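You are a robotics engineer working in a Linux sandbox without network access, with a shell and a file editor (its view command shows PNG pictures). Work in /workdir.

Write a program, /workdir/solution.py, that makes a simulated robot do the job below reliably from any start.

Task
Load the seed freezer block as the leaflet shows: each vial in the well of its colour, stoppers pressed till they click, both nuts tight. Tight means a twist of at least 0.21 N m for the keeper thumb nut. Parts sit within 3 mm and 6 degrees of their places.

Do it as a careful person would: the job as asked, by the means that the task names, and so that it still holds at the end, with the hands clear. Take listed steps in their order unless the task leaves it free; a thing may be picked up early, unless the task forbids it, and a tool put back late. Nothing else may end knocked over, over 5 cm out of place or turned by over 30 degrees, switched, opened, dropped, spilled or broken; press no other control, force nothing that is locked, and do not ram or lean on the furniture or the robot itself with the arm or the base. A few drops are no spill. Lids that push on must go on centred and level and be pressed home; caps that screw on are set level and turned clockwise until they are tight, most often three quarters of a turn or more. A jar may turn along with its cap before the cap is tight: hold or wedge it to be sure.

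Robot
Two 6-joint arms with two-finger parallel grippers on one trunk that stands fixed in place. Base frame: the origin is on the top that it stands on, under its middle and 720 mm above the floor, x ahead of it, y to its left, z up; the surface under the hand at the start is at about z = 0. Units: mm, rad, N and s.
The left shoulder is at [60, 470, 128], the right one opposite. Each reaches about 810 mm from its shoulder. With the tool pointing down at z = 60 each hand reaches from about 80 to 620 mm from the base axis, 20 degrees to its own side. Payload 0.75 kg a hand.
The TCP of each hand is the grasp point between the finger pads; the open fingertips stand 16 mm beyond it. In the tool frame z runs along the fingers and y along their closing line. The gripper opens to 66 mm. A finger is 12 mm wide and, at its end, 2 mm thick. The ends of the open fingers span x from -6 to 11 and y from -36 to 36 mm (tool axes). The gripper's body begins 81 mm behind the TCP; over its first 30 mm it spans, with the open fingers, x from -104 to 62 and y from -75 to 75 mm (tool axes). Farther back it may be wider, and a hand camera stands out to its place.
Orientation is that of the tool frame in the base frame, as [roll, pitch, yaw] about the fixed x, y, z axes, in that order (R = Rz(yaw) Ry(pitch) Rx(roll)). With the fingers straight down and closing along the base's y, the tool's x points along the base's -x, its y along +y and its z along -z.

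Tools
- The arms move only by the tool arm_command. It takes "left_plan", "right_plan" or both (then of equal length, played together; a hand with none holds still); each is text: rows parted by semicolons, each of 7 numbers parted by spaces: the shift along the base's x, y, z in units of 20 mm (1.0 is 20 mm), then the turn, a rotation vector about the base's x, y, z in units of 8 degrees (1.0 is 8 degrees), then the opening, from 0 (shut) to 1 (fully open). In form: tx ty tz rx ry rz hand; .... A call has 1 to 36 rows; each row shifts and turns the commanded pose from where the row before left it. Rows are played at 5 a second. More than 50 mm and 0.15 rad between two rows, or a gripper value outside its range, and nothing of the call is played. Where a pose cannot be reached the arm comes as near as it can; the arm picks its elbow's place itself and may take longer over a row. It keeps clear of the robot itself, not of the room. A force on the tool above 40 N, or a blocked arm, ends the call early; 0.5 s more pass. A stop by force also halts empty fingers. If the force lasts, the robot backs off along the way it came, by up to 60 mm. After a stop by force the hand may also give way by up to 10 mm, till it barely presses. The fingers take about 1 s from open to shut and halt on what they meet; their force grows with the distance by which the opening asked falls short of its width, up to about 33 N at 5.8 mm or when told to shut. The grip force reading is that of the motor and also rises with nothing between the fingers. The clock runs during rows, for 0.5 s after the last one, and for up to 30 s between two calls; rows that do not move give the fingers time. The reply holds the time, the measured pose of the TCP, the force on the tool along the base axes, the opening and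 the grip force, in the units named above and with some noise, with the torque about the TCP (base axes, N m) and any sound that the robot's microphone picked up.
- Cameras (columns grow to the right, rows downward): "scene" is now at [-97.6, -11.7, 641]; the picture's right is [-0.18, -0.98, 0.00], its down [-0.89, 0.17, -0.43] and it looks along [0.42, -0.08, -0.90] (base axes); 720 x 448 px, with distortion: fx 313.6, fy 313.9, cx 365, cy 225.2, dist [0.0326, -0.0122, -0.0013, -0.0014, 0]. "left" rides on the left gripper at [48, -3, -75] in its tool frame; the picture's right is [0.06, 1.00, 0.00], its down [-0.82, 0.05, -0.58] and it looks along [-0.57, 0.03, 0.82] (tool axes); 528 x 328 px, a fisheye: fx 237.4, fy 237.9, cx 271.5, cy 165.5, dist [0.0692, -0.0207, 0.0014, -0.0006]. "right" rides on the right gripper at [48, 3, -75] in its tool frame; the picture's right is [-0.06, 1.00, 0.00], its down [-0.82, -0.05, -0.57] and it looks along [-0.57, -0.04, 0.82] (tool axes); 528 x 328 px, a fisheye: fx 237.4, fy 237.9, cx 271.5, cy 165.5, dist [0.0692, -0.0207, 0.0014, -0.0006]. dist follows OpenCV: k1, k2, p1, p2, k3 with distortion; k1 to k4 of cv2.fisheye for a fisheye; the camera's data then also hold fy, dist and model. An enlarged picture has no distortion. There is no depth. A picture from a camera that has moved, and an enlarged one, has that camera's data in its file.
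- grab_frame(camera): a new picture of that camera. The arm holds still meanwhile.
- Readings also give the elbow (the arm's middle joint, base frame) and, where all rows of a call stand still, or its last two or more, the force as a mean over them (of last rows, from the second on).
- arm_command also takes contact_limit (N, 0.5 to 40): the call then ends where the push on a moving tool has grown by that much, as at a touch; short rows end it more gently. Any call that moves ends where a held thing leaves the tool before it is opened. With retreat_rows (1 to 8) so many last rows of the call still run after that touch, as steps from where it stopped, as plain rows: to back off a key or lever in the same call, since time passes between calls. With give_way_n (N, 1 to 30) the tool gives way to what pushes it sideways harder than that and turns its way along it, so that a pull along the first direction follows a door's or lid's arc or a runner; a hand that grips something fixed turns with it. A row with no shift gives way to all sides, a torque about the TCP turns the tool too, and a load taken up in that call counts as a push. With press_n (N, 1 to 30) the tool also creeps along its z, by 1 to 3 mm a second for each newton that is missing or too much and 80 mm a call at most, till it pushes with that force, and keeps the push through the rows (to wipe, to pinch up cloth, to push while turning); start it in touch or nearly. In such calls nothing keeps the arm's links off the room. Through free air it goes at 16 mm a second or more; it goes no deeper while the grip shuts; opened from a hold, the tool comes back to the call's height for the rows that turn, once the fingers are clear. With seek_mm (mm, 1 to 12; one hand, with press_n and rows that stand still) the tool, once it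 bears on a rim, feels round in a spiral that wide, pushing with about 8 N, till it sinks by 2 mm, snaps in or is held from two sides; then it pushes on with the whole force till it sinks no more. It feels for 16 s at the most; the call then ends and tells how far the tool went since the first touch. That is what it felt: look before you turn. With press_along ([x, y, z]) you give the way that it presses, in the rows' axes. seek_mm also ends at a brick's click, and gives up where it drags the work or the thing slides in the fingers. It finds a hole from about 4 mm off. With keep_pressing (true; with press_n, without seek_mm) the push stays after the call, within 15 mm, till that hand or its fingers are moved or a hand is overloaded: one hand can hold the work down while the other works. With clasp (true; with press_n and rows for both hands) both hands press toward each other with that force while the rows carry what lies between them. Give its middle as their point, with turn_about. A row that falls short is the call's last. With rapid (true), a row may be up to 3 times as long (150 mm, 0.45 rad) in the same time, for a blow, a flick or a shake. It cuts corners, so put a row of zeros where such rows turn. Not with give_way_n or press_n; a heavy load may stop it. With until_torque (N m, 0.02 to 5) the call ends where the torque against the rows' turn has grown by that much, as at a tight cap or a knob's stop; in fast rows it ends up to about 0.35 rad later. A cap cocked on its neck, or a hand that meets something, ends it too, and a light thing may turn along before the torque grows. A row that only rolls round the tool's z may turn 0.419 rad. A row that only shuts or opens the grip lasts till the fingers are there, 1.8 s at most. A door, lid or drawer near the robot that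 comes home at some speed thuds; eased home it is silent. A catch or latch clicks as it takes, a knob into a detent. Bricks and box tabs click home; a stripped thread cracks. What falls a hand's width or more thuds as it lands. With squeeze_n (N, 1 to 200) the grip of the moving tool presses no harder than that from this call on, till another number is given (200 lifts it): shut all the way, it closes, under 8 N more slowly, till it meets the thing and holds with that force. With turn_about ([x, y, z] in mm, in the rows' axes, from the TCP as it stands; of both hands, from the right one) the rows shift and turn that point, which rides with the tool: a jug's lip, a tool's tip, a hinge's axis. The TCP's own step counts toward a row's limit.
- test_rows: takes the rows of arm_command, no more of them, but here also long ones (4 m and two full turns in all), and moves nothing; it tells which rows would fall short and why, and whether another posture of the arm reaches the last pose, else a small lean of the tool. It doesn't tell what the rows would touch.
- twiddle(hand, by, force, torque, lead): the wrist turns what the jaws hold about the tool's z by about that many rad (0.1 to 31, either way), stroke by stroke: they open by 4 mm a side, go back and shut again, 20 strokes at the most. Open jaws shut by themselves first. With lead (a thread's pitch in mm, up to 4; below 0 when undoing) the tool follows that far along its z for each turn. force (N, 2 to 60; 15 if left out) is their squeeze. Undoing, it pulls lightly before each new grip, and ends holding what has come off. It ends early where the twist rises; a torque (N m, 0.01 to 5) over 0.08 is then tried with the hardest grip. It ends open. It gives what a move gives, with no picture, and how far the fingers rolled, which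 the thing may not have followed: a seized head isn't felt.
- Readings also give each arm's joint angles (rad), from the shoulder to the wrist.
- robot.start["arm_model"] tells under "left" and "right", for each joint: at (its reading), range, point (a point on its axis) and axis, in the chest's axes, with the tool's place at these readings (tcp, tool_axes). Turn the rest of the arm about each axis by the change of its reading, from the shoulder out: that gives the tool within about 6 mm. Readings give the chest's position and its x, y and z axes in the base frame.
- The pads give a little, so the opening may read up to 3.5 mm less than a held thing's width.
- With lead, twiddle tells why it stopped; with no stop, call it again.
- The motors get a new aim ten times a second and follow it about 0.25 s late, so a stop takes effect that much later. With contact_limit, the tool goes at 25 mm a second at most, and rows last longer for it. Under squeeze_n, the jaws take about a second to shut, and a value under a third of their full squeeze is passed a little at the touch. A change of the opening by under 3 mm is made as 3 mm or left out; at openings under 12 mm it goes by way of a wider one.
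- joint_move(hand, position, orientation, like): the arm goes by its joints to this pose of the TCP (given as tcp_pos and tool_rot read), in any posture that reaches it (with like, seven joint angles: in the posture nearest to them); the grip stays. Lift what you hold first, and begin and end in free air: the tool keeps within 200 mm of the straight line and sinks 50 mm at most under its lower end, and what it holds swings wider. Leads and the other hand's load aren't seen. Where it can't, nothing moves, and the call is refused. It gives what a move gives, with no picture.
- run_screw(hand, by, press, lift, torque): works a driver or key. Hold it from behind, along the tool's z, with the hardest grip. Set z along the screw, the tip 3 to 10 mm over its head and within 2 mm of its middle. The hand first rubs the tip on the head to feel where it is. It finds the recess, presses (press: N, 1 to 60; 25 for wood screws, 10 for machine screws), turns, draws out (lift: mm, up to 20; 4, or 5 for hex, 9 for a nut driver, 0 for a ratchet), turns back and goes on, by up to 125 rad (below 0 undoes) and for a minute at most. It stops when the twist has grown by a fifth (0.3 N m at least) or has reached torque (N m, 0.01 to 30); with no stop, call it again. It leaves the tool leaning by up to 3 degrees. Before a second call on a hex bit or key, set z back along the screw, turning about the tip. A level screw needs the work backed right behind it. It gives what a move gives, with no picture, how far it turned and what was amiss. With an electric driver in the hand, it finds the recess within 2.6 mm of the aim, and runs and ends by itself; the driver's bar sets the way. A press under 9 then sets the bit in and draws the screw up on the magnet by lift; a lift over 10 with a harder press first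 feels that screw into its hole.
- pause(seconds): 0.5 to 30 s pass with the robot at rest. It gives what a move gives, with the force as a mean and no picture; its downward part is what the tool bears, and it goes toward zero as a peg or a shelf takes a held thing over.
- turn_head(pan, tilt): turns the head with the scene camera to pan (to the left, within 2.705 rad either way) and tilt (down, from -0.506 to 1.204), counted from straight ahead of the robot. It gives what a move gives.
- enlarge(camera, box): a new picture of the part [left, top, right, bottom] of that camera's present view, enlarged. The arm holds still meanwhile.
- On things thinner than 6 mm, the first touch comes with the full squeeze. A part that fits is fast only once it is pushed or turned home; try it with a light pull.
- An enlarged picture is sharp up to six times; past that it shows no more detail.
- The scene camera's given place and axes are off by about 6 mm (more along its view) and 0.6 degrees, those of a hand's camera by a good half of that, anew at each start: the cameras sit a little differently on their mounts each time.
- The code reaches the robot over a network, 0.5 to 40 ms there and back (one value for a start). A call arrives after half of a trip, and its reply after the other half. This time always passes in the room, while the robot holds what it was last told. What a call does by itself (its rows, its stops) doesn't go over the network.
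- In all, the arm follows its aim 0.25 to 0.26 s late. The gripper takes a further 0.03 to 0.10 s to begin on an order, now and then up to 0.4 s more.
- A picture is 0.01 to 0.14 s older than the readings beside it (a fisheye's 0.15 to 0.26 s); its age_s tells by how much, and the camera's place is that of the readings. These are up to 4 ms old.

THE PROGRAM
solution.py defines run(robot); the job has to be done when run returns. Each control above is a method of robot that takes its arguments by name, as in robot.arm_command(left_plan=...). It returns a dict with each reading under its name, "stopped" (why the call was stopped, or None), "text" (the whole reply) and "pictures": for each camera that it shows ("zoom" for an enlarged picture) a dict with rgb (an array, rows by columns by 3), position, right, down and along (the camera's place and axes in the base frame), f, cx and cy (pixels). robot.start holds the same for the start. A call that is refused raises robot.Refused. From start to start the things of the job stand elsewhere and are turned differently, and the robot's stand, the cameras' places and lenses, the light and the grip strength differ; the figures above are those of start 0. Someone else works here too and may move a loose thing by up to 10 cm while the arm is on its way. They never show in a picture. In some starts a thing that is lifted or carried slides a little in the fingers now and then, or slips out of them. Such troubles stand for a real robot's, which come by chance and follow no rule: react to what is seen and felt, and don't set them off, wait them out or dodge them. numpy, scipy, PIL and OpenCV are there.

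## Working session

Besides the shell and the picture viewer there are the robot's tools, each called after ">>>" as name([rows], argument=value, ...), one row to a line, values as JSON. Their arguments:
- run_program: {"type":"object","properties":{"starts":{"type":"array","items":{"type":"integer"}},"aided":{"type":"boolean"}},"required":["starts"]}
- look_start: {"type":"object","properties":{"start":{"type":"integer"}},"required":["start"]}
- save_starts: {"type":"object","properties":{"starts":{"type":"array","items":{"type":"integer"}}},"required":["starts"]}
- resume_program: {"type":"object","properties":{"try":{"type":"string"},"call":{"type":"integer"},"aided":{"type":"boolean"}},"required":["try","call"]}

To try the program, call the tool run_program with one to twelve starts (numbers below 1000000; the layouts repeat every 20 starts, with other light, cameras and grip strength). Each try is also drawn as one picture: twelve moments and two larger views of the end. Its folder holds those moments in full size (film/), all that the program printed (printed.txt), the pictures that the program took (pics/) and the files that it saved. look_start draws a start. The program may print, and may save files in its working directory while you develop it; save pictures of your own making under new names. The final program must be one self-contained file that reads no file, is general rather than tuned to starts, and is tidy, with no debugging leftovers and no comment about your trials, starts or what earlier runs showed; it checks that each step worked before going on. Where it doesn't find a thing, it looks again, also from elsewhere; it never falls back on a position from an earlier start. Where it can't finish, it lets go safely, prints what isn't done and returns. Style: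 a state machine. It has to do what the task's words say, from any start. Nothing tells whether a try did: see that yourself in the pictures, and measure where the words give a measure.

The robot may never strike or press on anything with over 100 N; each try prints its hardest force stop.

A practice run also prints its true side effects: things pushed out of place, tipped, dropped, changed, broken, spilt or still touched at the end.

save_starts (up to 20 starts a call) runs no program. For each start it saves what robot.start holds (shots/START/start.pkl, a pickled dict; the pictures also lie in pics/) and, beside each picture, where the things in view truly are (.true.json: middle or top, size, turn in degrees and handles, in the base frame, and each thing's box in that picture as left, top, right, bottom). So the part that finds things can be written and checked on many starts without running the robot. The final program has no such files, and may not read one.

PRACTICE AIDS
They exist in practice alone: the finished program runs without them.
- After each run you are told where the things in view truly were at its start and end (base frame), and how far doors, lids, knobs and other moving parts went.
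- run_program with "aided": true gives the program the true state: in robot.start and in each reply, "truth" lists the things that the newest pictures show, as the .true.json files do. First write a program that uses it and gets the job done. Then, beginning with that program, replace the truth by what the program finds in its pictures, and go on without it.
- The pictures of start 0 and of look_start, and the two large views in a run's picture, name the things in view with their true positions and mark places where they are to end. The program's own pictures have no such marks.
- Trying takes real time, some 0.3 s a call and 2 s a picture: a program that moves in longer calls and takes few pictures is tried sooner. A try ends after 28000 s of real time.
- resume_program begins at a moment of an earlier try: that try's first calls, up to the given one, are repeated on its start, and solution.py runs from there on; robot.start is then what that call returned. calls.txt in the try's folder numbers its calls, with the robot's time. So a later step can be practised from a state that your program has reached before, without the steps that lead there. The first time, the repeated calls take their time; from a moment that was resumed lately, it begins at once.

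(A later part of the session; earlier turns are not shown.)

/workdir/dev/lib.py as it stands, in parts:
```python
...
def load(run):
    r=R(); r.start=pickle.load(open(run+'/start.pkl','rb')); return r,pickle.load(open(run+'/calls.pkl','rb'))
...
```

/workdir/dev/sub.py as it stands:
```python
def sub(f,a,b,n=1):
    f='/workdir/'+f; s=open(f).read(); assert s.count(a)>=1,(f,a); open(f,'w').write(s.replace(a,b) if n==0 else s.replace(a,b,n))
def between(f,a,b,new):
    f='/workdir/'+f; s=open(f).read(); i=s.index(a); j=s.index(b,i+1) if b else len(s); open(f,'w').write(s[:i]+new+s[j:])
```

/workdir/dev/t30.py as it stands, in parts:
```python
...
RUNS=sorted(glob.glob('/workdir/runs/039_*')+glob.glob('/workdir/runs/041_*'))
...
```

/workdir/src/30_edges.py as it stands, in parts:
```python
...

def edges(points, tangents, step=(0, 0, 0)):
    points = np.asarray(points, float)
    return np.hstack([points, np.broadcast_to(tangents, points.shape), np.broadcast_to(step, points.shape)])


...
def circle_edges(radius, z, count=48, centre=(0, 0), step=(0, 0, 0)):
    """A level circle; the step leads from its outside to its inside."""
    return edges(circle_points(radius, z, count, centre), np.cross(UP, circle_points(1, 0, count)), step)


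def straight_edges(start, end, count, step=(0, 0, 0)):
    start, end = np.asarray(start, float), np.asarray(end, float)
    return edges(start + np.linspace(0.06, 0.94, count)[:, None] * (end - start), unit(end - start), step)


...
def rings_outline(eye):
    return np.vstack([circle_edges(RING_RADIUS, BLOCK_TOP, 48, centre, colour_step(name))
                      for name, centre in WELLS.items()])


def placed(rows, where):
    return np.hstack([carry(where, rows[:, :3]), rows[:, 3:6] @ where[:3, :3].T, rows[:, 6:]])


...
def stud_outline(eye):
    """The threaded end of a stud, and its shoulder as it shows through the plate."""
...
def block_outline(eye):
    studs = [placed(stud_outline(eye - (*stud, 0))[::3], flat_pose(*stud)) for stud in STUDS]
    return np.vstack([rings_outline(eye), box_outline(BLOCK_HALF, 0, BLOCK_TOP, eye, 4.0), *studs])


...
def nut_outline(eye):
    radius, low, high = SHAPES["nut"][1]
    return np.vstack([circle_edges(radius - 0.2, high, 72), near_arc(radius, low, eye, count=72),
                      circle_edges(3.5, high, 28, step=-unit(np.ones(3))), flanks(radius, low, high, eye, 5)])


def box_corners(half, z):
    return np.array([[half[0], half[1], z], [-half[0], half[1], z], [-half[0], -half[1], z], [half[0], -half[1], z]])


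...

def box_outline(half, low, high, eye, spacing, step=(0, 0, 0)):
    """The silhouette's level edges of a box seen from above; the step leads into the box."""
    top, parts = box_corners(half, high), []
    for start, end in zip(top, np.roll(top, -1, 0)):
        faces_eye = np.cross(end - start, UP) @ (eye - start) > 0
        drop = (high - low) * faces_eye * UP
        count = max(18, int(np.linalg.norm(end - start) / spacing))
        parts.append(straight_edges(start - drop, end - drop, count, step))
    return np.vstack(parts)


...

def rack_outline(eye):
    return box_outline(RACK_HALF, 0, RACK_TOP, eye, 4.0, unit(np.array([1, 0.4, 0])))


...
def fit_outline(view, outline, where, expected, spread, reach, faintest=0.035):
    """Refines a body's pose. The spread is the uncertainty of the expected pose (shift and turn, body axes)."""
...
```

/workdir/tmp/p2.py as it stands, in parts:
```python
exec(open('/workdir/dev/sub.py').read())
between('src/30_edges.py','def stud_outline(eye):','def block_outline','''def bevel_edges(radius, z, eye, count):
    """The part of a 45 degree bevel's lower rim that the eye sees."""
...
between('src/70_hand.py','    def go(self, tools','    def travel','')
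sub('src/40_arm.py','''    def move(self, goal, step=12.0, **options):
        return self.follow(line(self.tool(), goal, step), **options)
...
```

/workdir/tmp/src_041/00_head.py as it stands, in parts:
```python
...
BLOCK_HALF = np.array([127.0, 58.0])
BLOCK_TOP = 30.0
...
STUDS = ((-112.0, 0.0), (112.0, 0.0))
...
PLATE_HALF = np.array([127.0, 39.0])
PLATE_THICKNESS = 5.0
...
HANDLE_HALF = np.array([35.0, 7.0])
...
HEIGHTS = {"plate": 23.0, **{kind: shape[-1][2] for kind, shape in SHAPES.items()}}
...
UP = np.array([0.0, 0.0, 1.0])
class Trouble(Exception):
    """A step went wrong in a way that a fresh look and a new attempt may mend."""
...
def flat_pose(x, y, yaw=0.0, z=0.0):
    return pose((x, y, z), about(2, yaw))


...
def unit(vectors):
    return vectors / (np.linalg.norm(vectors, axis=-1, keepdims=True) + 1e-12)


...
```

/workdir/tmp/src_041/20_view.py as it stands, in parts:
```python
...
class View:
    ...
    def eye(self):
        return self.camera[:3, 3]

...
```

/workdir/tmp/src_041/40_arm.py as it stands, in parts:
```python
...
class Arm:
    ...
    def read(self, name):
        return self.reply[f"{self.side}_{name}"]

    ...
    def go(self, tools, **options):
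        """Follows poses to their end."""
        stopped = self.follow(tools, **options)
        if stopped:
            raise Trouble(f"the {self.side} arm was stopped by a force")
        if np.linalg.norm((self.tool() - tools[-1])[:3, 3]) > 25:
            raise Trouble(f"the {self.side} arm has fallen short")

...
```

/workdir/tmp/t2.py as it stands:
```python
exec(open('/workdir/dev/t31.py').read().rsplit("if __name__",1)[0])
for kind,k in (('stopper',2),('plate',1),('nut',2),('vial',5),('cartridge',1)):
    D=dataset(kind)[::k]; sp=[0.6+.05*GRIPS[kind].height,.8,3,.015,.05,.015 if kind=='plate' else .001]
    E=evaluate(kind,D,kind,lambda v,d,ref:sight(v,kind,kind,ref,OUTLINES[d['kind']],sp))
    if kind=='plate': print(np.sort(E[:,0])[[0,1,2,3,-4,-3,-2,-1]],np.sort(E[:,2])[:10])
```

```bash
cd /workdir && cat > tmp/e.py <<'EOF'
exec(open('/workdir/dev/sub.py').read())
between('src/30_edges.py','def box_outline(','def rack_outline','''def box_outline(half, low, high, eye, spacing, step=(0, 0, 0), bevel=0.0):
    """The silhouette's level edges of a box seen from above; the step leads into the box."""
    top, parts = box_corners(half, high), []
    for start, end in zip(top, np.roll(top, -1, 0)):
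        along = unit(end - start)
        outward = np.cross(along, UP)
        behind = outward @ (start - eye)
        shift = (low - high) * UP if behind < 0 else -bevel * (UP if behind < eye[2] - high else outward)
        count = max(18, int(np.linalg.norm(end - start) / spacing))
        parts.append(straight_edges(start + shift + bevel * along, end + shift - bevel * along, count, step))
    return np.vstack(parts)


def plate_outline(eye):
    handle = box_outline(HANDLE_HALF, PLATE_THICKNESS, HEIGHTS["plate"], eye, 2.0, DARKER, 1.5)
    holes = [circle_edges(3.5, PLATE_THICKNESS, 16, centre) for centre in STUDS]
    return np.vstack([box_outline(PLATE_HALF, PLATE_THICKNESS, PLATE_THICKNESS, eye, 4.0), handle, *holes])


''')
sub('src/30_edges.py','step=-unit(np.ones(3))','step=DARKER')
sub('src/30_edges.py','''def edges(points''','''DARKER = -unit(np.ones(3))


def edges(points''')
EOF
python3 tmp/e.py; cat > tmp/t.py <<'EOF'
exec(open('/workdir/dev/t31.py').read().rsplit("if __name__",1)[0])
F=[f for r in RUNS for f in sorted(glob.glob(r+'/v_*_block.pkl'))][::5]
V=[x for x in map(loadview,F) if x[1]['kind']=='block']; print(len(V))
def mk(p):
    L,w,c,lo=p
    def o(eye):
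        return np.vstack([rings_outline(eye),box_outline((L,w),lo,BLOCK_TOP,eye,4.,bevel=c),*[placed(stud_outline(eye-(*s,0))[::3],flat_pose(*s)) for s in STUDS]])
    return o
def score(p):
    o=mk(p); fs=[fit_outline(v,o,d['fit'],d['fit'],[4,4,.6,.004,.004,.016],3) for v,d in V]
    return np.mean([f.merit/max(f.count/max(f.share,.01),1) for f in fs]),np.mean([f.share for f in fs])
p=np.array([127,58,0,0.]); best=score(p); print(best)
for i,st in ((2,.5),(0,.4),(1,.3),(3,.7),(2,.5)):
    for s in (st,-st):
        while True:
            q=p.copy(); q[i]+=s; sc=score(q)
            if sc[0]>best[0]+2e-4: p,best=q,sc
            else: break
print(p,best,flush=True)
EOF
sed -i "s/for kind,k in .*/for kind,k in (('plate',1),):/" tmp/t2.py; (python3 tmp/t.py > tmp/o1.txt & python3 tmp/t2.py > tmp/o2.txt; wait); cat tmp/o1.txt tmp/o2.txt
```

```text
80
(np.float64(0.38240681129459986), np.float64(0.8622454920013762))
[127.   58.    1.    0.7] (np.float64(0.4017634520700703), np.float64(0.8894097004563111))
plate                  med [-0.01 -0.05  0.11 -0.07  0.07  0.86] rms [0.57 0.16 1.8  0.24 0.26] x>1.5: 3 tilt>4: 0 of 75 minshare 0.67
[-3.05 -3.01 -1.89 -0.26  0.41  0.57  0.59  0.6 ] [-6.45 -6.38 -6.1  -5.4  -5.38 -3.59 -3.59 -3.57 -2.33 -2.29]
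```

```bash
cd /workdir && cat > tmp/e.py <<'EOF'
exec(open('/workdir/dev/sub.py').read())
sub('src/30_edges.py','box_outline(BLOCK_HALF, 0, BLOCK_TOP, eye, 4.0), *studs','box_outline(BLOCK_HALF, 0.7, BLOCK_TOP, eye, 4.0, bevel=1.0), *studs')
sub('src/40_arm.py','''            raise Trouble(f"the {self.side} arm was stopped by a force")''','''            raise Trouble(f"the {self.side} arm was {stopped.split(';')[0]}")''')
EOF
python3 tmp/e.py; python3 - <<'EOF'
import pickle,numpy as np
C={c[0]:c for c in pickle.load(open('runs/041_start82/calls.pkl','rb'))}
c=C[611]; print(c[3]['text'][-330:]); print(c[3].get('heard')); R=np.array([r.split() for r in c[2]['left_plan'].split(';')],float); print(np.cumsum(R[:,2]*20).round())
print([t for t in c[3]['truth'] if 'plate' in t['name']], [ (t['centre'],t['yaw']) for t in C[609][3]['truth'] if 'plate' in t['name']])
import glob
n=0
for f in glob.glob('runs/0*/calls.pkl'):
    for c in pickle.load(open(f,'rb')):
        if 'left the tool' in str(c[3].get('stopped')) or 'thud' in str(c[3].get('heard')): print(f,c[0],c[3].get('heard'),str(c[3].get('stopped'))[:70])
EOF
```

```text
t joints allow a turn about the tool's z of: [2.618, -3.316]
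chest position: [0.0, 0.0, 128.1]
chest axes: [[1.0, 0.0, 0.0], [0.0, 1.0, 0.0], [0.0, 0.0, 1.0]]
head pan, tilt: [-0.002, 1.002]
stops so far: 1, the hardest at 43 N
stopped in row 9 (left hand): the held thing left the tool; the commanded pose is now the measured one
None
[ 25.  32.  42.  53.  67.  83. 102. 122. 144. 144.]
[{'name': 'keeper plate', 'centre': [177.0, -35.0, 12.0], 'size': [254.0, 78.0, 23.0], 'yaw': 91.0, 'tilt': 0, 'foot_top_z': [0.0, 23.0]}] [([178.0, -40.0, 12.0], 90.0)]Traceback (most recent call last):
  File "<stdin>", line 9, in <module>
IndexError: tuple index out of range
```

```bash
cd /workdir && python3 - <<'EOF'
import pickle,glob,collections
K=collections.Counter(); keys=set()
for f in glob.glob('runs/03[1379]*/calls.pkl')+glob.glob('runs/04*/calls.pkl'):
    for c in pickle.load(open(f,'rb')):
        if c[1]=='enlarge': keys|=set(c[3])
        if c[3].get('heard'): K[c[1],str(c[3]['heard'])]+=1
        if 'left the tool' in str(c[3].get('stopped')) or 'thud' in str(c[3].get('heard')): print(f,c[0],c[3].get('heard'),str(c[3].get('stopped'))[:70])
print(K,keys)
EOF
grep -h -A1 "== check the .*stopper" runs/041_*/dbg.txt runs/039_*/dbg.txt | grep find | sed 's/.* at \[//; s/\].*//' | awk '{print $3}' | sort -n | awk '{a[NR]=$1} END{print NR,a[1],a[3],a[int(NR/2)],a[NR-2],a[NR]}'; grep -c "regrip the .*stopper" runs/041_*/dbg.txt runs/039_*/dbg.txt runs/037_*/dbg.txt | grep -v ":0"
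```

```text
runs/041_start82/calls.pkl 611 None stopped in row 9 (left hand): the held thing left the tool; the comman
Counter({('arm_command', 'snap'): 335}) {'2.92 times; it has an f, cx and cy of its own', '1.40 times; it has an f, cx and cy of its own', '2.68 times; it has an f, cx and cy of its own', '3.61 times; it has an f, cx and cy of its own', '2.93 times; it has an f, cx and cy of its own', '1.84 times; it has an f, cx and cy of its own', '4.18 times; it has an f, cx and cy of its own', '4.51 times; it has an f, cx and cy of its own', '1.24 times; it has an f, cx and cy of its own', '1.63 times; it has an f, cx and cy of its own', '4.05 times; it has an f, cx and cy of its own', '2.24 times; it has an f, cx and cy of its own', '4.34 times; it has an f, cx and cy of its own', '2.81 times; it has an f, cx and cy of its own', '0.95 times; it has an f, cx and cy of its own', '2.23 times; it has an f, cx and cy of its own', '1.41 times; it has an f, cx and cy of its own', '1.15 times; it has an f, cx and cy of its own', '4.06 times; it has an f, cx and cy of its own', '0.68 times; it has an f, cx and cy of its own', '2.65 times; it has an f, cx and cy of its own', '4.07 times; it has an f, cx and cy of its own', '3.18 times; it has an f, cx and cy of its own', '0.86 times; it has an f, cx and cy of its own', '0.99 times; it has an f, cx and cy of its own', '3.62 times; it has an f, cx and cy of its own', '2.31 times; it has an f, cx and cy of its own', '1.21 times; it has an f, cx and cy of its own', '3.27 times; it has an f, cx and cy of its own', '3.95 times; it has an f, cx and cy of its own', '2.55 times; it has an f, cx and cy of its own', '1.30 times; it has an f, cx and cy of its own', '0.96 times; it has an f, cx and cy of its own', '4.14 times; it has an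 f, cx and cy of its own', '1.56 times; it has an f, cx and cy of its own', '2.38 times; it has an f, cx and cy of its own', '3.12 times; it has an f, cx and cy of its own', '4.00 times; it has an f, cx and cy of its own', '2.28 times; it has an f, cx and cy of its own', '3.55 times; it has an f, cx and cy of its own', '1.96 times; it has an f, cx and cy of its own', '4.24 times; it has an f, cx and cy of its own', '3.82 times; it has an f, cx and cy of its own', '0.85 times; it has an f, cx and cy of its own', '3.24 times; it has an f, cx and cy of its own', '1.79 times; it has an f, cx and cy of its own', '3.36 times; it has an f, cx and cy of its own', '3.15 times; it has an f, cx and cy of its own', '3.02 times; it has an f, cx and cy of its own', '0.92 times; it has an f, cx and cy of its own', '1.04 times; it has an f, cx and cy of its own', '3.38 times; it has an f, cx and cy of its own', '4.21 times; it has an f, cx and cy of its own', '2.54 times; it has an f, cx and cy of its own', '2.88 times; it has an f, cx and cy of its own', '1.09 times; it has an f, cx and cy of its own', '0.94 times; it has an f, cx and cy of its own', '1.32 times; it has an f, cx and cy of its own', '3.79 times; it has an f, cx and cy of its own', '1.57 times; it has an f, cx and cy of its own', '2.15 times; it has an f, cx and cy of its own', '3.46 times; it has an f, cx and cy of its own', 'stopped', '0.81 times; it has an f, cx and cy of its own', '2.99 times; it has an f, cx and cy of its own', '3.73 times; it has an f, cx and cy of its own', '3.45 times; it has an f, cx and cy of its own', '0.69 times; it has an f, cx and cy of its own', '2.61 times; it has an f, cx and cy of its own', '1.12 times; it has an f, cx and cy of its own', '2.64 times; it has an f, cx and cy of its own',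 '3.06 times; it has an f, cx and cy of its own', '0.83 times; it has an f, cx and cy of its own', '2.91 times; it has an f, cx and cy of its own', '3.91 times; it has an f, cx and cy of its own', '0.89 times; it has an f, cx and cy of its own', '1.19 times; it has an f, cx and cy of its own', '3.43 times; it has an f, cx and cy of its own', '2.47 times; it has an f, cx and cy of its own', '3.89 times; it has an f, cx and cy of its own', '1.64 times; it has an f, cx and cy of its own', '1.94 times; it has an f, cx and cy of its own', '3.08 times; it has an f, cx and cy of its own', '3.80 times; it has an f, cx and cy of its own', '1.33 times; it has an f, cx and cy of its own', '2.56 times; it has an f, cx and cy of its own', '2.08 times; it has an f, cx and cy of its own', '2.04 times; it has an f, cx and cy of its own', '3.01 times; it has an f, cx and cy of its own', '1.52 times; it has an f, cx and cy of its own', '1.49 times; it has an f, cx and cy of its own', '1.01 times; it has an f, cx and cy of its own', '0.73 times; it has an f, cx and cy of its own', '3.87 times; it has an f, cx and cy of its own', '1.78 times; it has an f, cx and cy of its own', '4.08 times; it has an f, cx and cy of its own', '3.54 times; it has an f, cx and cy of its own', '3.70 times; it has an f, cx and cy of its own', '3.13 times; it has an f, cx and cy of its own', '1.61 times; it has an f, cx and cy of its own', '3.96 times; it has an f, cx and cy of its own', '2.63 times; it has an f, cx and cy of its own', '1.14 times; it has an f, cx and cy of its own', '1.02 times; it has an f, cx and cy of its own', '3.71 times; it has an f, cx and cy of its own', '1.28 times; it has an f, cx and cy of its own', '0.82 times; it has an f, cx and cy of its own', '3.35 times; it has an f, cx and cy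 of its own', '3.97 times; it has an f, cx and cy of its own', '4.26 times; it has an f, cx and cy of its own', '3.57 times; it has an f, cx and cy of its own', '1.89 times; it has an f, cx and cy of its own', '2.75 times; it has an f, cx and cy of its own', '3.56 times; it has an f, cx and cy of its own', '2.42 times; it has an f, cx and cy of its own', '1.82 times; it has an f, cx and cy of its own', '3.31 times; it has an f, cx and cy of its own', '4.15 times; it has an f, cx and cy of its own', '3.63 times; it has an f, cx and cy of its own', '1.35 times; it has an f, cx and cy of its own', '1.91 times; it has an f, cx and cy of its own', '1.00 times; it has an f, cx and cy of its own', '0.91 times; it has an f, cx and cy of its own', '3.52 times; it has an f, cx and cy of its own', '2.95 times; it has an f, cx and cy of its own', '3.99 times; it has an f, cx and cy of its own', '3.11 times; it has an f, cx and cy of its own', '1.44 times; it has an f, cx and cy of its own', '1.38 times; it has an f, cx and cy of its own', '3.33 times; it has an f, cx and cy of its own', '2.10 times; it has an f, cx and cy of its own', '1.16 times; it has an f, cx and cy of its own', '2.84 times; it has an f, cx and cy of its own', '3.64 times; it has an f, cx and cy of its own', '3.42 times; it has an f, cx and cy of its own', '0.79 times; it has an f, cx and cy of its own', '4.12 times; it has an f, cx and cy of its own', '2.13 times; it has an f, cx and cy of its own', '3.59 times; it has an f, cx and cy of its own', '1.85 times; it has an f, cx and cy of its own', '2.48 times; it has an f, cx and cy of its own', '3.94 times; it has an f, cx and cy of its own', '2.06 times; it has an f, cx and cy of its own', '1.50 times; it has an f, cx and cy of its own', '3.48 times; it has an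 f, cx and cy of its own', '0.63 times; it has an f, cx and cy of its own', '1.54 times; it has an f, cx and cy of its own', '0.74 times; it has an f, cx and cy of its own', '2.14 times; it has an f, cx and cy of its own', '3.04 times; it has an f, cx and cy of its own', '3.40 times; it has an f, cx and cy of its own', '0.93 times; it has an f, cx and cy of its own', '1.95 times; it has an f, cx and cy of its own', '2.62 times; it has an f, cx and cy of its own', '2.69 times; it has an f, cx and cy of its own', '3.85 times; it has an f, cx and cy of its own', '0.65 times; it has an f, cx and cy of its own', '3.68 times; it has an f, cx and cy of its own', '4.23 times; it has an f, cx and cy of its own', '2.27 times; it has an f, cx and cy of its own', '1.36 times; it has an f, cx and cy of its own', '1.45 times; it has an f, cx and cy of its own', '1.26 times; it has an f, cx and cy of its own', '1.65 times; it has an f, cx and cy of its own', '2.36 times; it has an f, cx and cy of its own', '0.71 times; it has an f, cx and cy of its own', '3.29 times; it has an f, cx and cy of its own', '4.02 times; it has an f, cx and cy of its own', '2.03 times; it has an f, cx and cy of its own', '1.99 times; it has an f, cx and cy of its own', '2.17 times; it has an f, cx and cy of its own', '2.83 times; it has an f, cx and cy of its own', '2.85 times; it has an f, cx and cy of its own', '2.01 times; it has an f, cx and cy of its own', '1.31 times; it has an f, cx and cy of its own', '0.70 times; it has an f, cx and cy of its own', '3.88 times; it has an f, cx and cy of its own', '2.71 times; it has an f, cx and cy of its own', '2.74 times; it has an f, cx and cy of its own', '3.32 times; it has an f, cx and cy of its own', '2.76 times; it has an f, cx and cy of its own', '3.14 times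; it has an f, cx and cy of its own', '3.67 times; it has an f, cx and cy of its own', '0.84 times; it has an f, cx and cy of its own', '3.28 times; it has an f, cx and cy of its own', '3.07 times; it has an f, cx and cy of its own', '2.16 times; it has an f, cx and cy of its own', '2.21 times; it has an f, cx and cy of its own', '2.80 times; it has an f, cx and cy of its own', '2.32 times; it has an f, cx and cy of its own', '2.52 times; it has an f, cx and cy of its own', '2.05 times; it has an f, cx and cy of its own', '3.47 times; it has an f, cx and cy of its own', '2.60 times; it has an f, cx and cy of its own', '1.34 times; it has an f, cx and cy of its own', '2.70 times; it has an f, cx and cy of its own', '2.33 times; it has an f, cx and cy of its own', '3.19 times; it has an f, cx and cy of its own', '3.86 times; it has an f, cx and cy of its own', '4.01 times; it has an f, cx and cy of its own', '1.46 times; it has an f, cx and cy of its own', '3.49 times; it has an f, cx and cy of its own', '1.80 times; it has an f, cx and cy of its own', '0.66 times; it has an f, cx and cy of its own', '0.78 times; it has an f, cx and cy of its own', '1.13 times; it has an f, cx and cy of its own', '0.80 times; it has an f, cx and cy of its own', '2.77 times; it has an f, cx and cy of its own', '3.05 times; it has an f, cx and cy of its own', '2.43 times; it has an f, cx and cy of its own', '0.88 times; it has an f, cx and cy of its own', '2.89 times; it has an f, cx and cy of its own', '2.46 times; it has an f, cx and cy of its own', '1.17 times; it has an f, cx and cy of its own', '3.41 times; it has an f, cx and cy of its own', '2.94 times; it has an f, cx and cy of its own', '1.93 times; it has an f, cx and cy of its own', '3.00 times; it has an f, cx and cy of its own',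 '2.30 times; it has an f, cx and cy of its own', '0.72 times; it has an f, cx and cy of its own', '0.58 times; it has an f, cx and cy of its own', '2.35 times; it has an f, cx and cy of its own', '1.23 times; it has an f, cx and cy of its own', '3.65 times; it has an f, cx and cy of its own', '3.84 times; it has an f, cx and cy of its own', '2.02 times; it has an f, cx and cy of its own', '1.48 times; it has an f, cx and cy of its own', '1.11 times; it has an f, cx and cy of its own', '1.73 times; it has an f, cx and cy of its own', '3.37 times; it has an f, cx and cy of its own', '1.87 times; it has an f, cx and cy of its own', '2.58 times; it has an f, cx and cy of its own', '1.86 times; it has an f, cx and cy of its own', '3.74 times; it has an f, cx and cy of its own', '2.40 times; it has an f, cx and cy of its own', '1.60 times; it has an f, cx and cy of its own', '2.50 times; it has an f, cx and cy of its own', '1.43 times; it has an f, cx and cy of its own', '2.97 times; it has an f, cx and cy of its own', '3.90 times; it has an f, cx and cy of its own', '1.39 times; it has an f, cx and cy of its own', '0.87 times; it has an f, cx and cy of its own', '3.50 times; it has an f, cx and cy of its own', '3.03 times; it has an f, cx and cy of its own', '1.90 times; it has an f, cx and cy of its own', '3.23 times; it has an f, cx and cy of its own', '4.09 times; it has an f, cx and cy of its own', '2.79 times; it has an f, cx and cy of its own', '2.98 times; it has an f, cx and cy of its own', '0.62 times; it has an f, cx and cy of its own', '2.26 times; it has an f, cx and cy of its own', '2.51 times; it has an f, cx and cy of its own', '1.37 times; it has an f, cx and cy of its own', '1.51 times; it has an f, cx and cy of its own', '3.09 times; it has an f, cx and cy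 of its own', '3.44 times; it has an f, cx and cy of its own', '4.17 times; it has an f, cx and cy of its own', '2.53 times; it has an f, cx and cy of its own', '4.04 times; it has an f, cx and cy of its own', '2.12 times; it has an f, cx and cy of its own', '1.53 times; it has an f, cx and cy of its own', '1.06 times; it has an f, cx and cy of its own', '2.11 times; it has an f, cx and cy of its own', '3.53 times; it has an f, cx and cy of its own', '0.60 times; it has an f, cx and cy of its own', '2.45 times; it has an f, cx and cy of its own', '2.49 times; it has an f, cx and cy of its own', '0.98 times; it has an f, cx and cy of its own', '4.30 times; it has an f, cx and cy of its own', '1.55 times; it has an f, cx and cy of its own', 'truth', '1.81 times; it has an f, cx and cy of its own', '1.05 times; it has an f, cx and cy of its own', '3.60 times; it has an f, cx and cy of its own', '4.16 times; it has an f, cx and cy of its own', '1.72 times; it has an f, cx and cy of its own', '2.09 times; it has an f, cx and cy of its own', '0.61 times; it has an f, cx and cy of its own', '0.97 times; it has an f, cx and cy of its own', '2.67 times; it has an f, cx and cy of its own', '3.16 times; it has an f, cx and cy of its own', '2.87 times; it has an f, cx and cy of its own', '2.57 times; it has an f, cx and cy of its own', '2.59 times; it has an f, cx and cy of its own', '2.20 times; it has an f, cx and cy of its own', '1.47 times; it has an f, cx and cy of its own', '2.29 times; it has an f, cx and cy of its own', '3.30 times; it has an f, cx and cy of its own', '3.76 times; it has an f, cx and cy of its own', '1.27 times; it has an f, cx and cy of its own', '2.44 times; it has an f, cx and cy of its own', '3.34 times; it has an f, cx and cy of its own', '3.10 times; it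 has an f, cx and cy of its own', '2.18 times; it has an f, cx and cy of its own', '1.08 times; it has an f, cx and cy of its own', '2.96 times; it has an f, cx and cy of its own', '3.20 times; it has an f, cx and cy of its own', '1.69 times; it has an f, cx and cy of its own', '2.66 times; it has an f, cx and cy of its own', '1.18 times; it has an f, cx and cy of its own', '1.88 times; it has an f, cx and cy of its own', '1.66 times; it has an f, cx and cy of its own', '4.10 times; it has an f, cx and cy of its own', '3.58 times; it has an f, cx and cy of its own', '2.90 times; it has an f, cx and cy of its own', '3.93 times; it has an f, cx and cy of its own', '1.67 times; it has an f, cx and cy of its own', '2.86 times; it has an f, cx and cy of its own', '1.10 times; it has an f, cx and cy of its own', '2.73 times; it has an f, cx and cy of its own', '3.22 times; it has an f, cx and cy of its own', '1.76 times; it has an f, cx and cy of its own', '2.37 times; it has an f, cx and cy of its own', '1.25 times; it has an f, cx and cy of its own', '0.90 times; it has an f, cx and cy of its own', '1.03 times; it has an f, cx and cy of its own', '0.77 times; it has an f, cx and cy of its own', '0.75 times; it has an f, cx and cy of its own', '2.72 times; it has an f, cx and cy of its own', '1.92 times; it has an f, cx and cy of its own', '0.52 times; it has an f, cx and cy of its own', '2.22 times; it has an f, cx and cy of its own', '3.26 times; it has an f, cx and cy of its own', '2.39 times; it has an f, cx and cy of its own', '1.22 times; it has an f, cx and cy of its own', '3.75 times; it has an f, cx and cy of its own', '1.20 times; it has an f, cx and cy of its own', '0.64 times; it has an f, cx and cy of its own', '1.98 times; it has an f, cx and cy of its own', '1.62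 times; it has an f, cx and cy of its own', '3.51 times; it has an f, cx and cy of its own', '2.82 times; it has an f, cx and cy of its own', '3.72 times; it has an f, cx and cy of its own', '0.67 times; it has an f, cx and cy of its own', '1.29 times; it has an f, cx and cy of its own', '3.78 times; it has an f, cx and cy of its own', '1.59 times; it has an f, cx and cy of its own', '1.07 times; it has an f, cx and cy of its own', '1.58 times; it has an f, cx and cy of its own', '4.03 times; it has an f, cx and cy of its own', '3.83 times; it has an f, cx and cy of its own', '3.77 times; it has an f, cx and cy of its own', '4.27 times; it has an f, cx and cy of its own', '1.68 times; it has an f, cx and cy of its own', '4.52 times; it has an f, cx and cy of its own', '2.00 times; it has an f, cx and cy of its own', '2.41 times; it has an f, cx and cy of its own', '1.97 times; it has an f, cx and cy of its own', '3.69 times; it has an f, cx and cy of its own', '2.78 times; it has an f, cx and cy of its own', '3.17 times; it has an f, cx and cy of its own', '1.83 times; it has an f, cx and cy of its own', 'text', '3.66 times; it has an f, cx and cy of its own', '2.25 times; it has an f, cx and cy of its own', '2.07 times; it has an f, cx and cy of its own', '0.59 times; it has an f, cx and cy of its own', '1.42 times; it has an f, cx and cy of its own', '3.21 times; it has an f, cx and cy of its own', '2.19 times; it has an f, cx and cy of its own', '2.34 times; it has an f, cx and cy of its own', '3.25 times; it has an f, cx and cy of its own', '3.39 times; it has an f, cx and cy of its own', '4.11 times; it has an f, cx and cy of its own', '1.71 times; it has an f, cx and cy of its own', '0.76 times; it has an f, cx and cy of its own'}
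162 64.26 64.31 64.99 66.9 67.22
runs/041_start82/dbg.txt:1
```

```bash
cd /workdir && cat build.sh && ./build.sh && wc -l solution.py && awk 'length>120' solution.py | head && diff -r tmp/src_041 src | head -300
```

```text
#!/bin/bash
# usage: build.sh [experiment.py [checkpoint.pkl]]
cd /workdir; cat src/*.py > solution.py
if [ -n "$1" ]; then cat dev/hooks.py "$1" >> solution.py; fi
if [ -n "$2" ]; then python3 -c "
import zlib,base64,sys
print('_STATE=%r'%base64.b64encode(zlib.compress(open('$2','rb').read())).decode())" >> solution.py; fi
python3 -m py_compile solution.py
2145 solution.py
diff -r tmp/src_041/30_edges.py src/30_edges.py
8a9,11
> DARKER = -unit(np.ones(3))
> 
> 
84c87
<     return np.vstack([rings_outline(eye), box_outline(BLOCK_HALF, 0, BLOCK_TOP, eye, 4.0), *studs])
---
>     return np.vstack([rings_outline(eye), box_outline(BLOCK_HALF, 0.7, BLOCK_TOP, eye, 4.0, bevel=1.0), *studs])
102,106c105,114
<     tip = near_arc(plug, 2, eye)
<     past_cap = tip[:, :3] + (low - 2) / (eye[2] - 2) * (eye - tip[:, :3])
<     return np.vstack([circle_edges(radius - 1, high, 64), bevel_edges(radius, high - 1, eye, 64),
<                       near_arc(radius, low, eye, count=96), flanks(radius, low, high - 1, eye, 5),
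<                       tip[np.linalg.norm(past_cap[:, :2], axis=1) > radius + 0.5]])
---
> 
>     def off_axis(rows, z):
>         """Where the rays through some edge points pass at a height."""
>         rays = (eye - rows[:, :3]) / (eye[2] - rows[:, 2:3])
>         return np.linalg.norm((rows[:, :3] + (z - rows[:, 2:3]) * rays)[:, :2], axis=1)
> 
>     tip, rim = near_arc(plug, 2, eye), near_arc(radius, low, eye, count=96)
>     return np.vstack([circle_edges(radius - 1.1, high, 64), bevel_edges(radius, high - 1, eye, 64),
>                       flanks(radius, low, high - 1, eye, 5),
>                       rim[off_axis(rim, 2) > plug], tip[off_axis(tip, low) > radius]])
112c120
<                       circle_edges(3.5, high, 28, step=-unit(np.ones(3))), flanks(radius, low, high, eye, 5)])
---
>                       circle_edges(3.5, high, 28, step=DARKER), flanks(radius, low, high, eye, 5)])
123c131
< def box_outline(half, low, high, eye, spacing, step=(0, 0, 0)):
---
> def box_outline(half, low, high, eye, spacing, step=(0, 0, 0), bevel=0.0):
127,129c135,140
<         faces_eye = np.cross(end - start, UP) @ (eye - start) > 0
<         drop = (high - low) * faces_eye * UP
<         parts.append(straight_edges(start - drop, end - drop, int(np.linalg.norm(end - start) / spacing) + 2, step))
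---
>         along = unit(end - start)
>         outward = np.cross(along, UP)
>         behind = outward @ (start - eye)
>         shift = (low - high) * UP if behind < 0 else -bevel * (UP if behind < eye[2] - high else outward)
>         count = max(18, int(np.linalg.norm(end - start) / spacing))
>         parts.append(straight_edges(start + shift + bevel * along, end + shift - bevel * along, count, step))
134,136c145,146
<     darker = -unit(np.ones(3))
<     handle = box_outline(HANDLE_HALF, PLATE_THICKNESS, HEIGHTS["plate"], eye, 2.0, darker)
<     holes = [circle_edges(3.75, PLATE_THICKNESS, 16, centre) for centre in STUDS]
---
>     handle = box_outline(HANDLE_HALF, PLATE_THICKNESS, HEIGHTS["plate"], eye, 2.0, DARKER, 1.5)
>     holes = [circle_edges(3.5, PLATE_THICKNESS, 16, centre) for centre in STUDS]
161,162c171,173
<     share: float                # of the edge points in sight, those that were found
<     count: int
---
>     share: float = 0.0          # of the edge points in sight, those that were found
>     count: int = 0
>     merit: float = 0.0          # grows with the number of edges, their clearness and their nearness to the outline
213,216c224,226
< def fit_outline(view, outline, where, spread, reach, faintest=0.035):
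<     """Refines a body's pose. The spread is its uncertainty beforehand (shift and turn, body axes)."""
<     prior, first = np.diag(1 / np.asarray(spread, float) ** 2), where
<     fit = Fit(where, np.zeros((6, 6)), 0.0, 0)
---
> def fit_outline(view, outline, where, expected, spread, reach, faintest=0.035):
>     """Refines a body's pose. The spread is the uncertainty of the expected pose (shift and turn, body axes)."""
>     prior = np.diag(1 / np.asarray(spread, float) ** 2)
221c231
<             return Fit(where, np.zeros((6, 6)), 0.0, 0)
---
>             return Fit(where, np.zeros((6, 6)))
228c238
<         away, change = pose_vector(inverse(first) @ where), np.zeros(6)
---
>         away, change = pose_vector(inverse(expected) @ where), np.zeros(6)
235,238c245,248
<         scale = view.f / np.linalg.norm(where[:3, 3] - view.eye)
<         found = (strength > faintest) & (np.abs(misses) < max(1.0, 0.35 * scale))
<         fit = Fit(where, information, found.mean(), int(found.sum()))
<     return fit
---
>     misses /= max(1.0, 0.35 * view.f / np.linalg.norm(where[:3, 3] - view.eye))
>     found = (strength > faintest) & (np.abs(misses) < 1)
>     merit = (np.sqrt(np.minimum(strength[found], 0.4)) / (1 + misses[found] ** 2)).sum()
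>     return Fit(where, information, found.mean(), int(found.sum()), merit)
252,253c262,263
<     where = search_outline(view, outline, where, shift_grid(reach, step, axes), 0.8 * step * scale)
<     return fit_outline(view, outline, where, spread, max(3.0, 1.6 * step * scale))
---
>     rough = search_outline(view, outline, where, shift_grid(reach, step, axes), 0.8 * step * scale)
>     return fit_outline(view, outline, rough, where, spread, max(3.0, 1.6 * step * scale))
258c268
<     fits = [fit_outline(view, outline, where, spread, 6)]
---
>     fits = [fit_outline(view, outline, where, where, spread, span) for span in (2, 6)]
260,261c270,272
<     best = np.argmax([fit.count * fit.share * (1.0 if number else 1.15) for number, fit in enumerate(fits)])
<     return fit_outline(view, outline, fits[best].pose, spread, 4)
---
>     surprises = [np.linalg.norm(pose_vector(inverse(where) @ fit.pose) / spread) for fit in fits]
>     best = fits[np.argmax([fit.merit * fit.share for fit in fits] / (1 + 0.1 * np.minimum(surprises, 3)))]
>     return fit_outline(view, outline, best.pose, best.pose, spread, 2)
diff -r tmp/src_041/40_arm.py src/40_arm.py
152c152
<             raise Trouble(f"the {self.side} arm was stopped by a force")
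---
>             raise Trouble(f"the {self.side} arm was {stopped.split(';')[0]}")
diff -r tmp/src_041/70_hand.py src/70_hand.py
148c148
<         spread = [3, 0.8, 3, 0.015, 0.05, 0.015 if kind == "plate" else 0.001]
---
>         spread = [0.6 + 0.05 * GRIPS[kind].height, 0.8, 3, 0.015, 0.05, 0.015 if kind == "plate" else 0.001]
```

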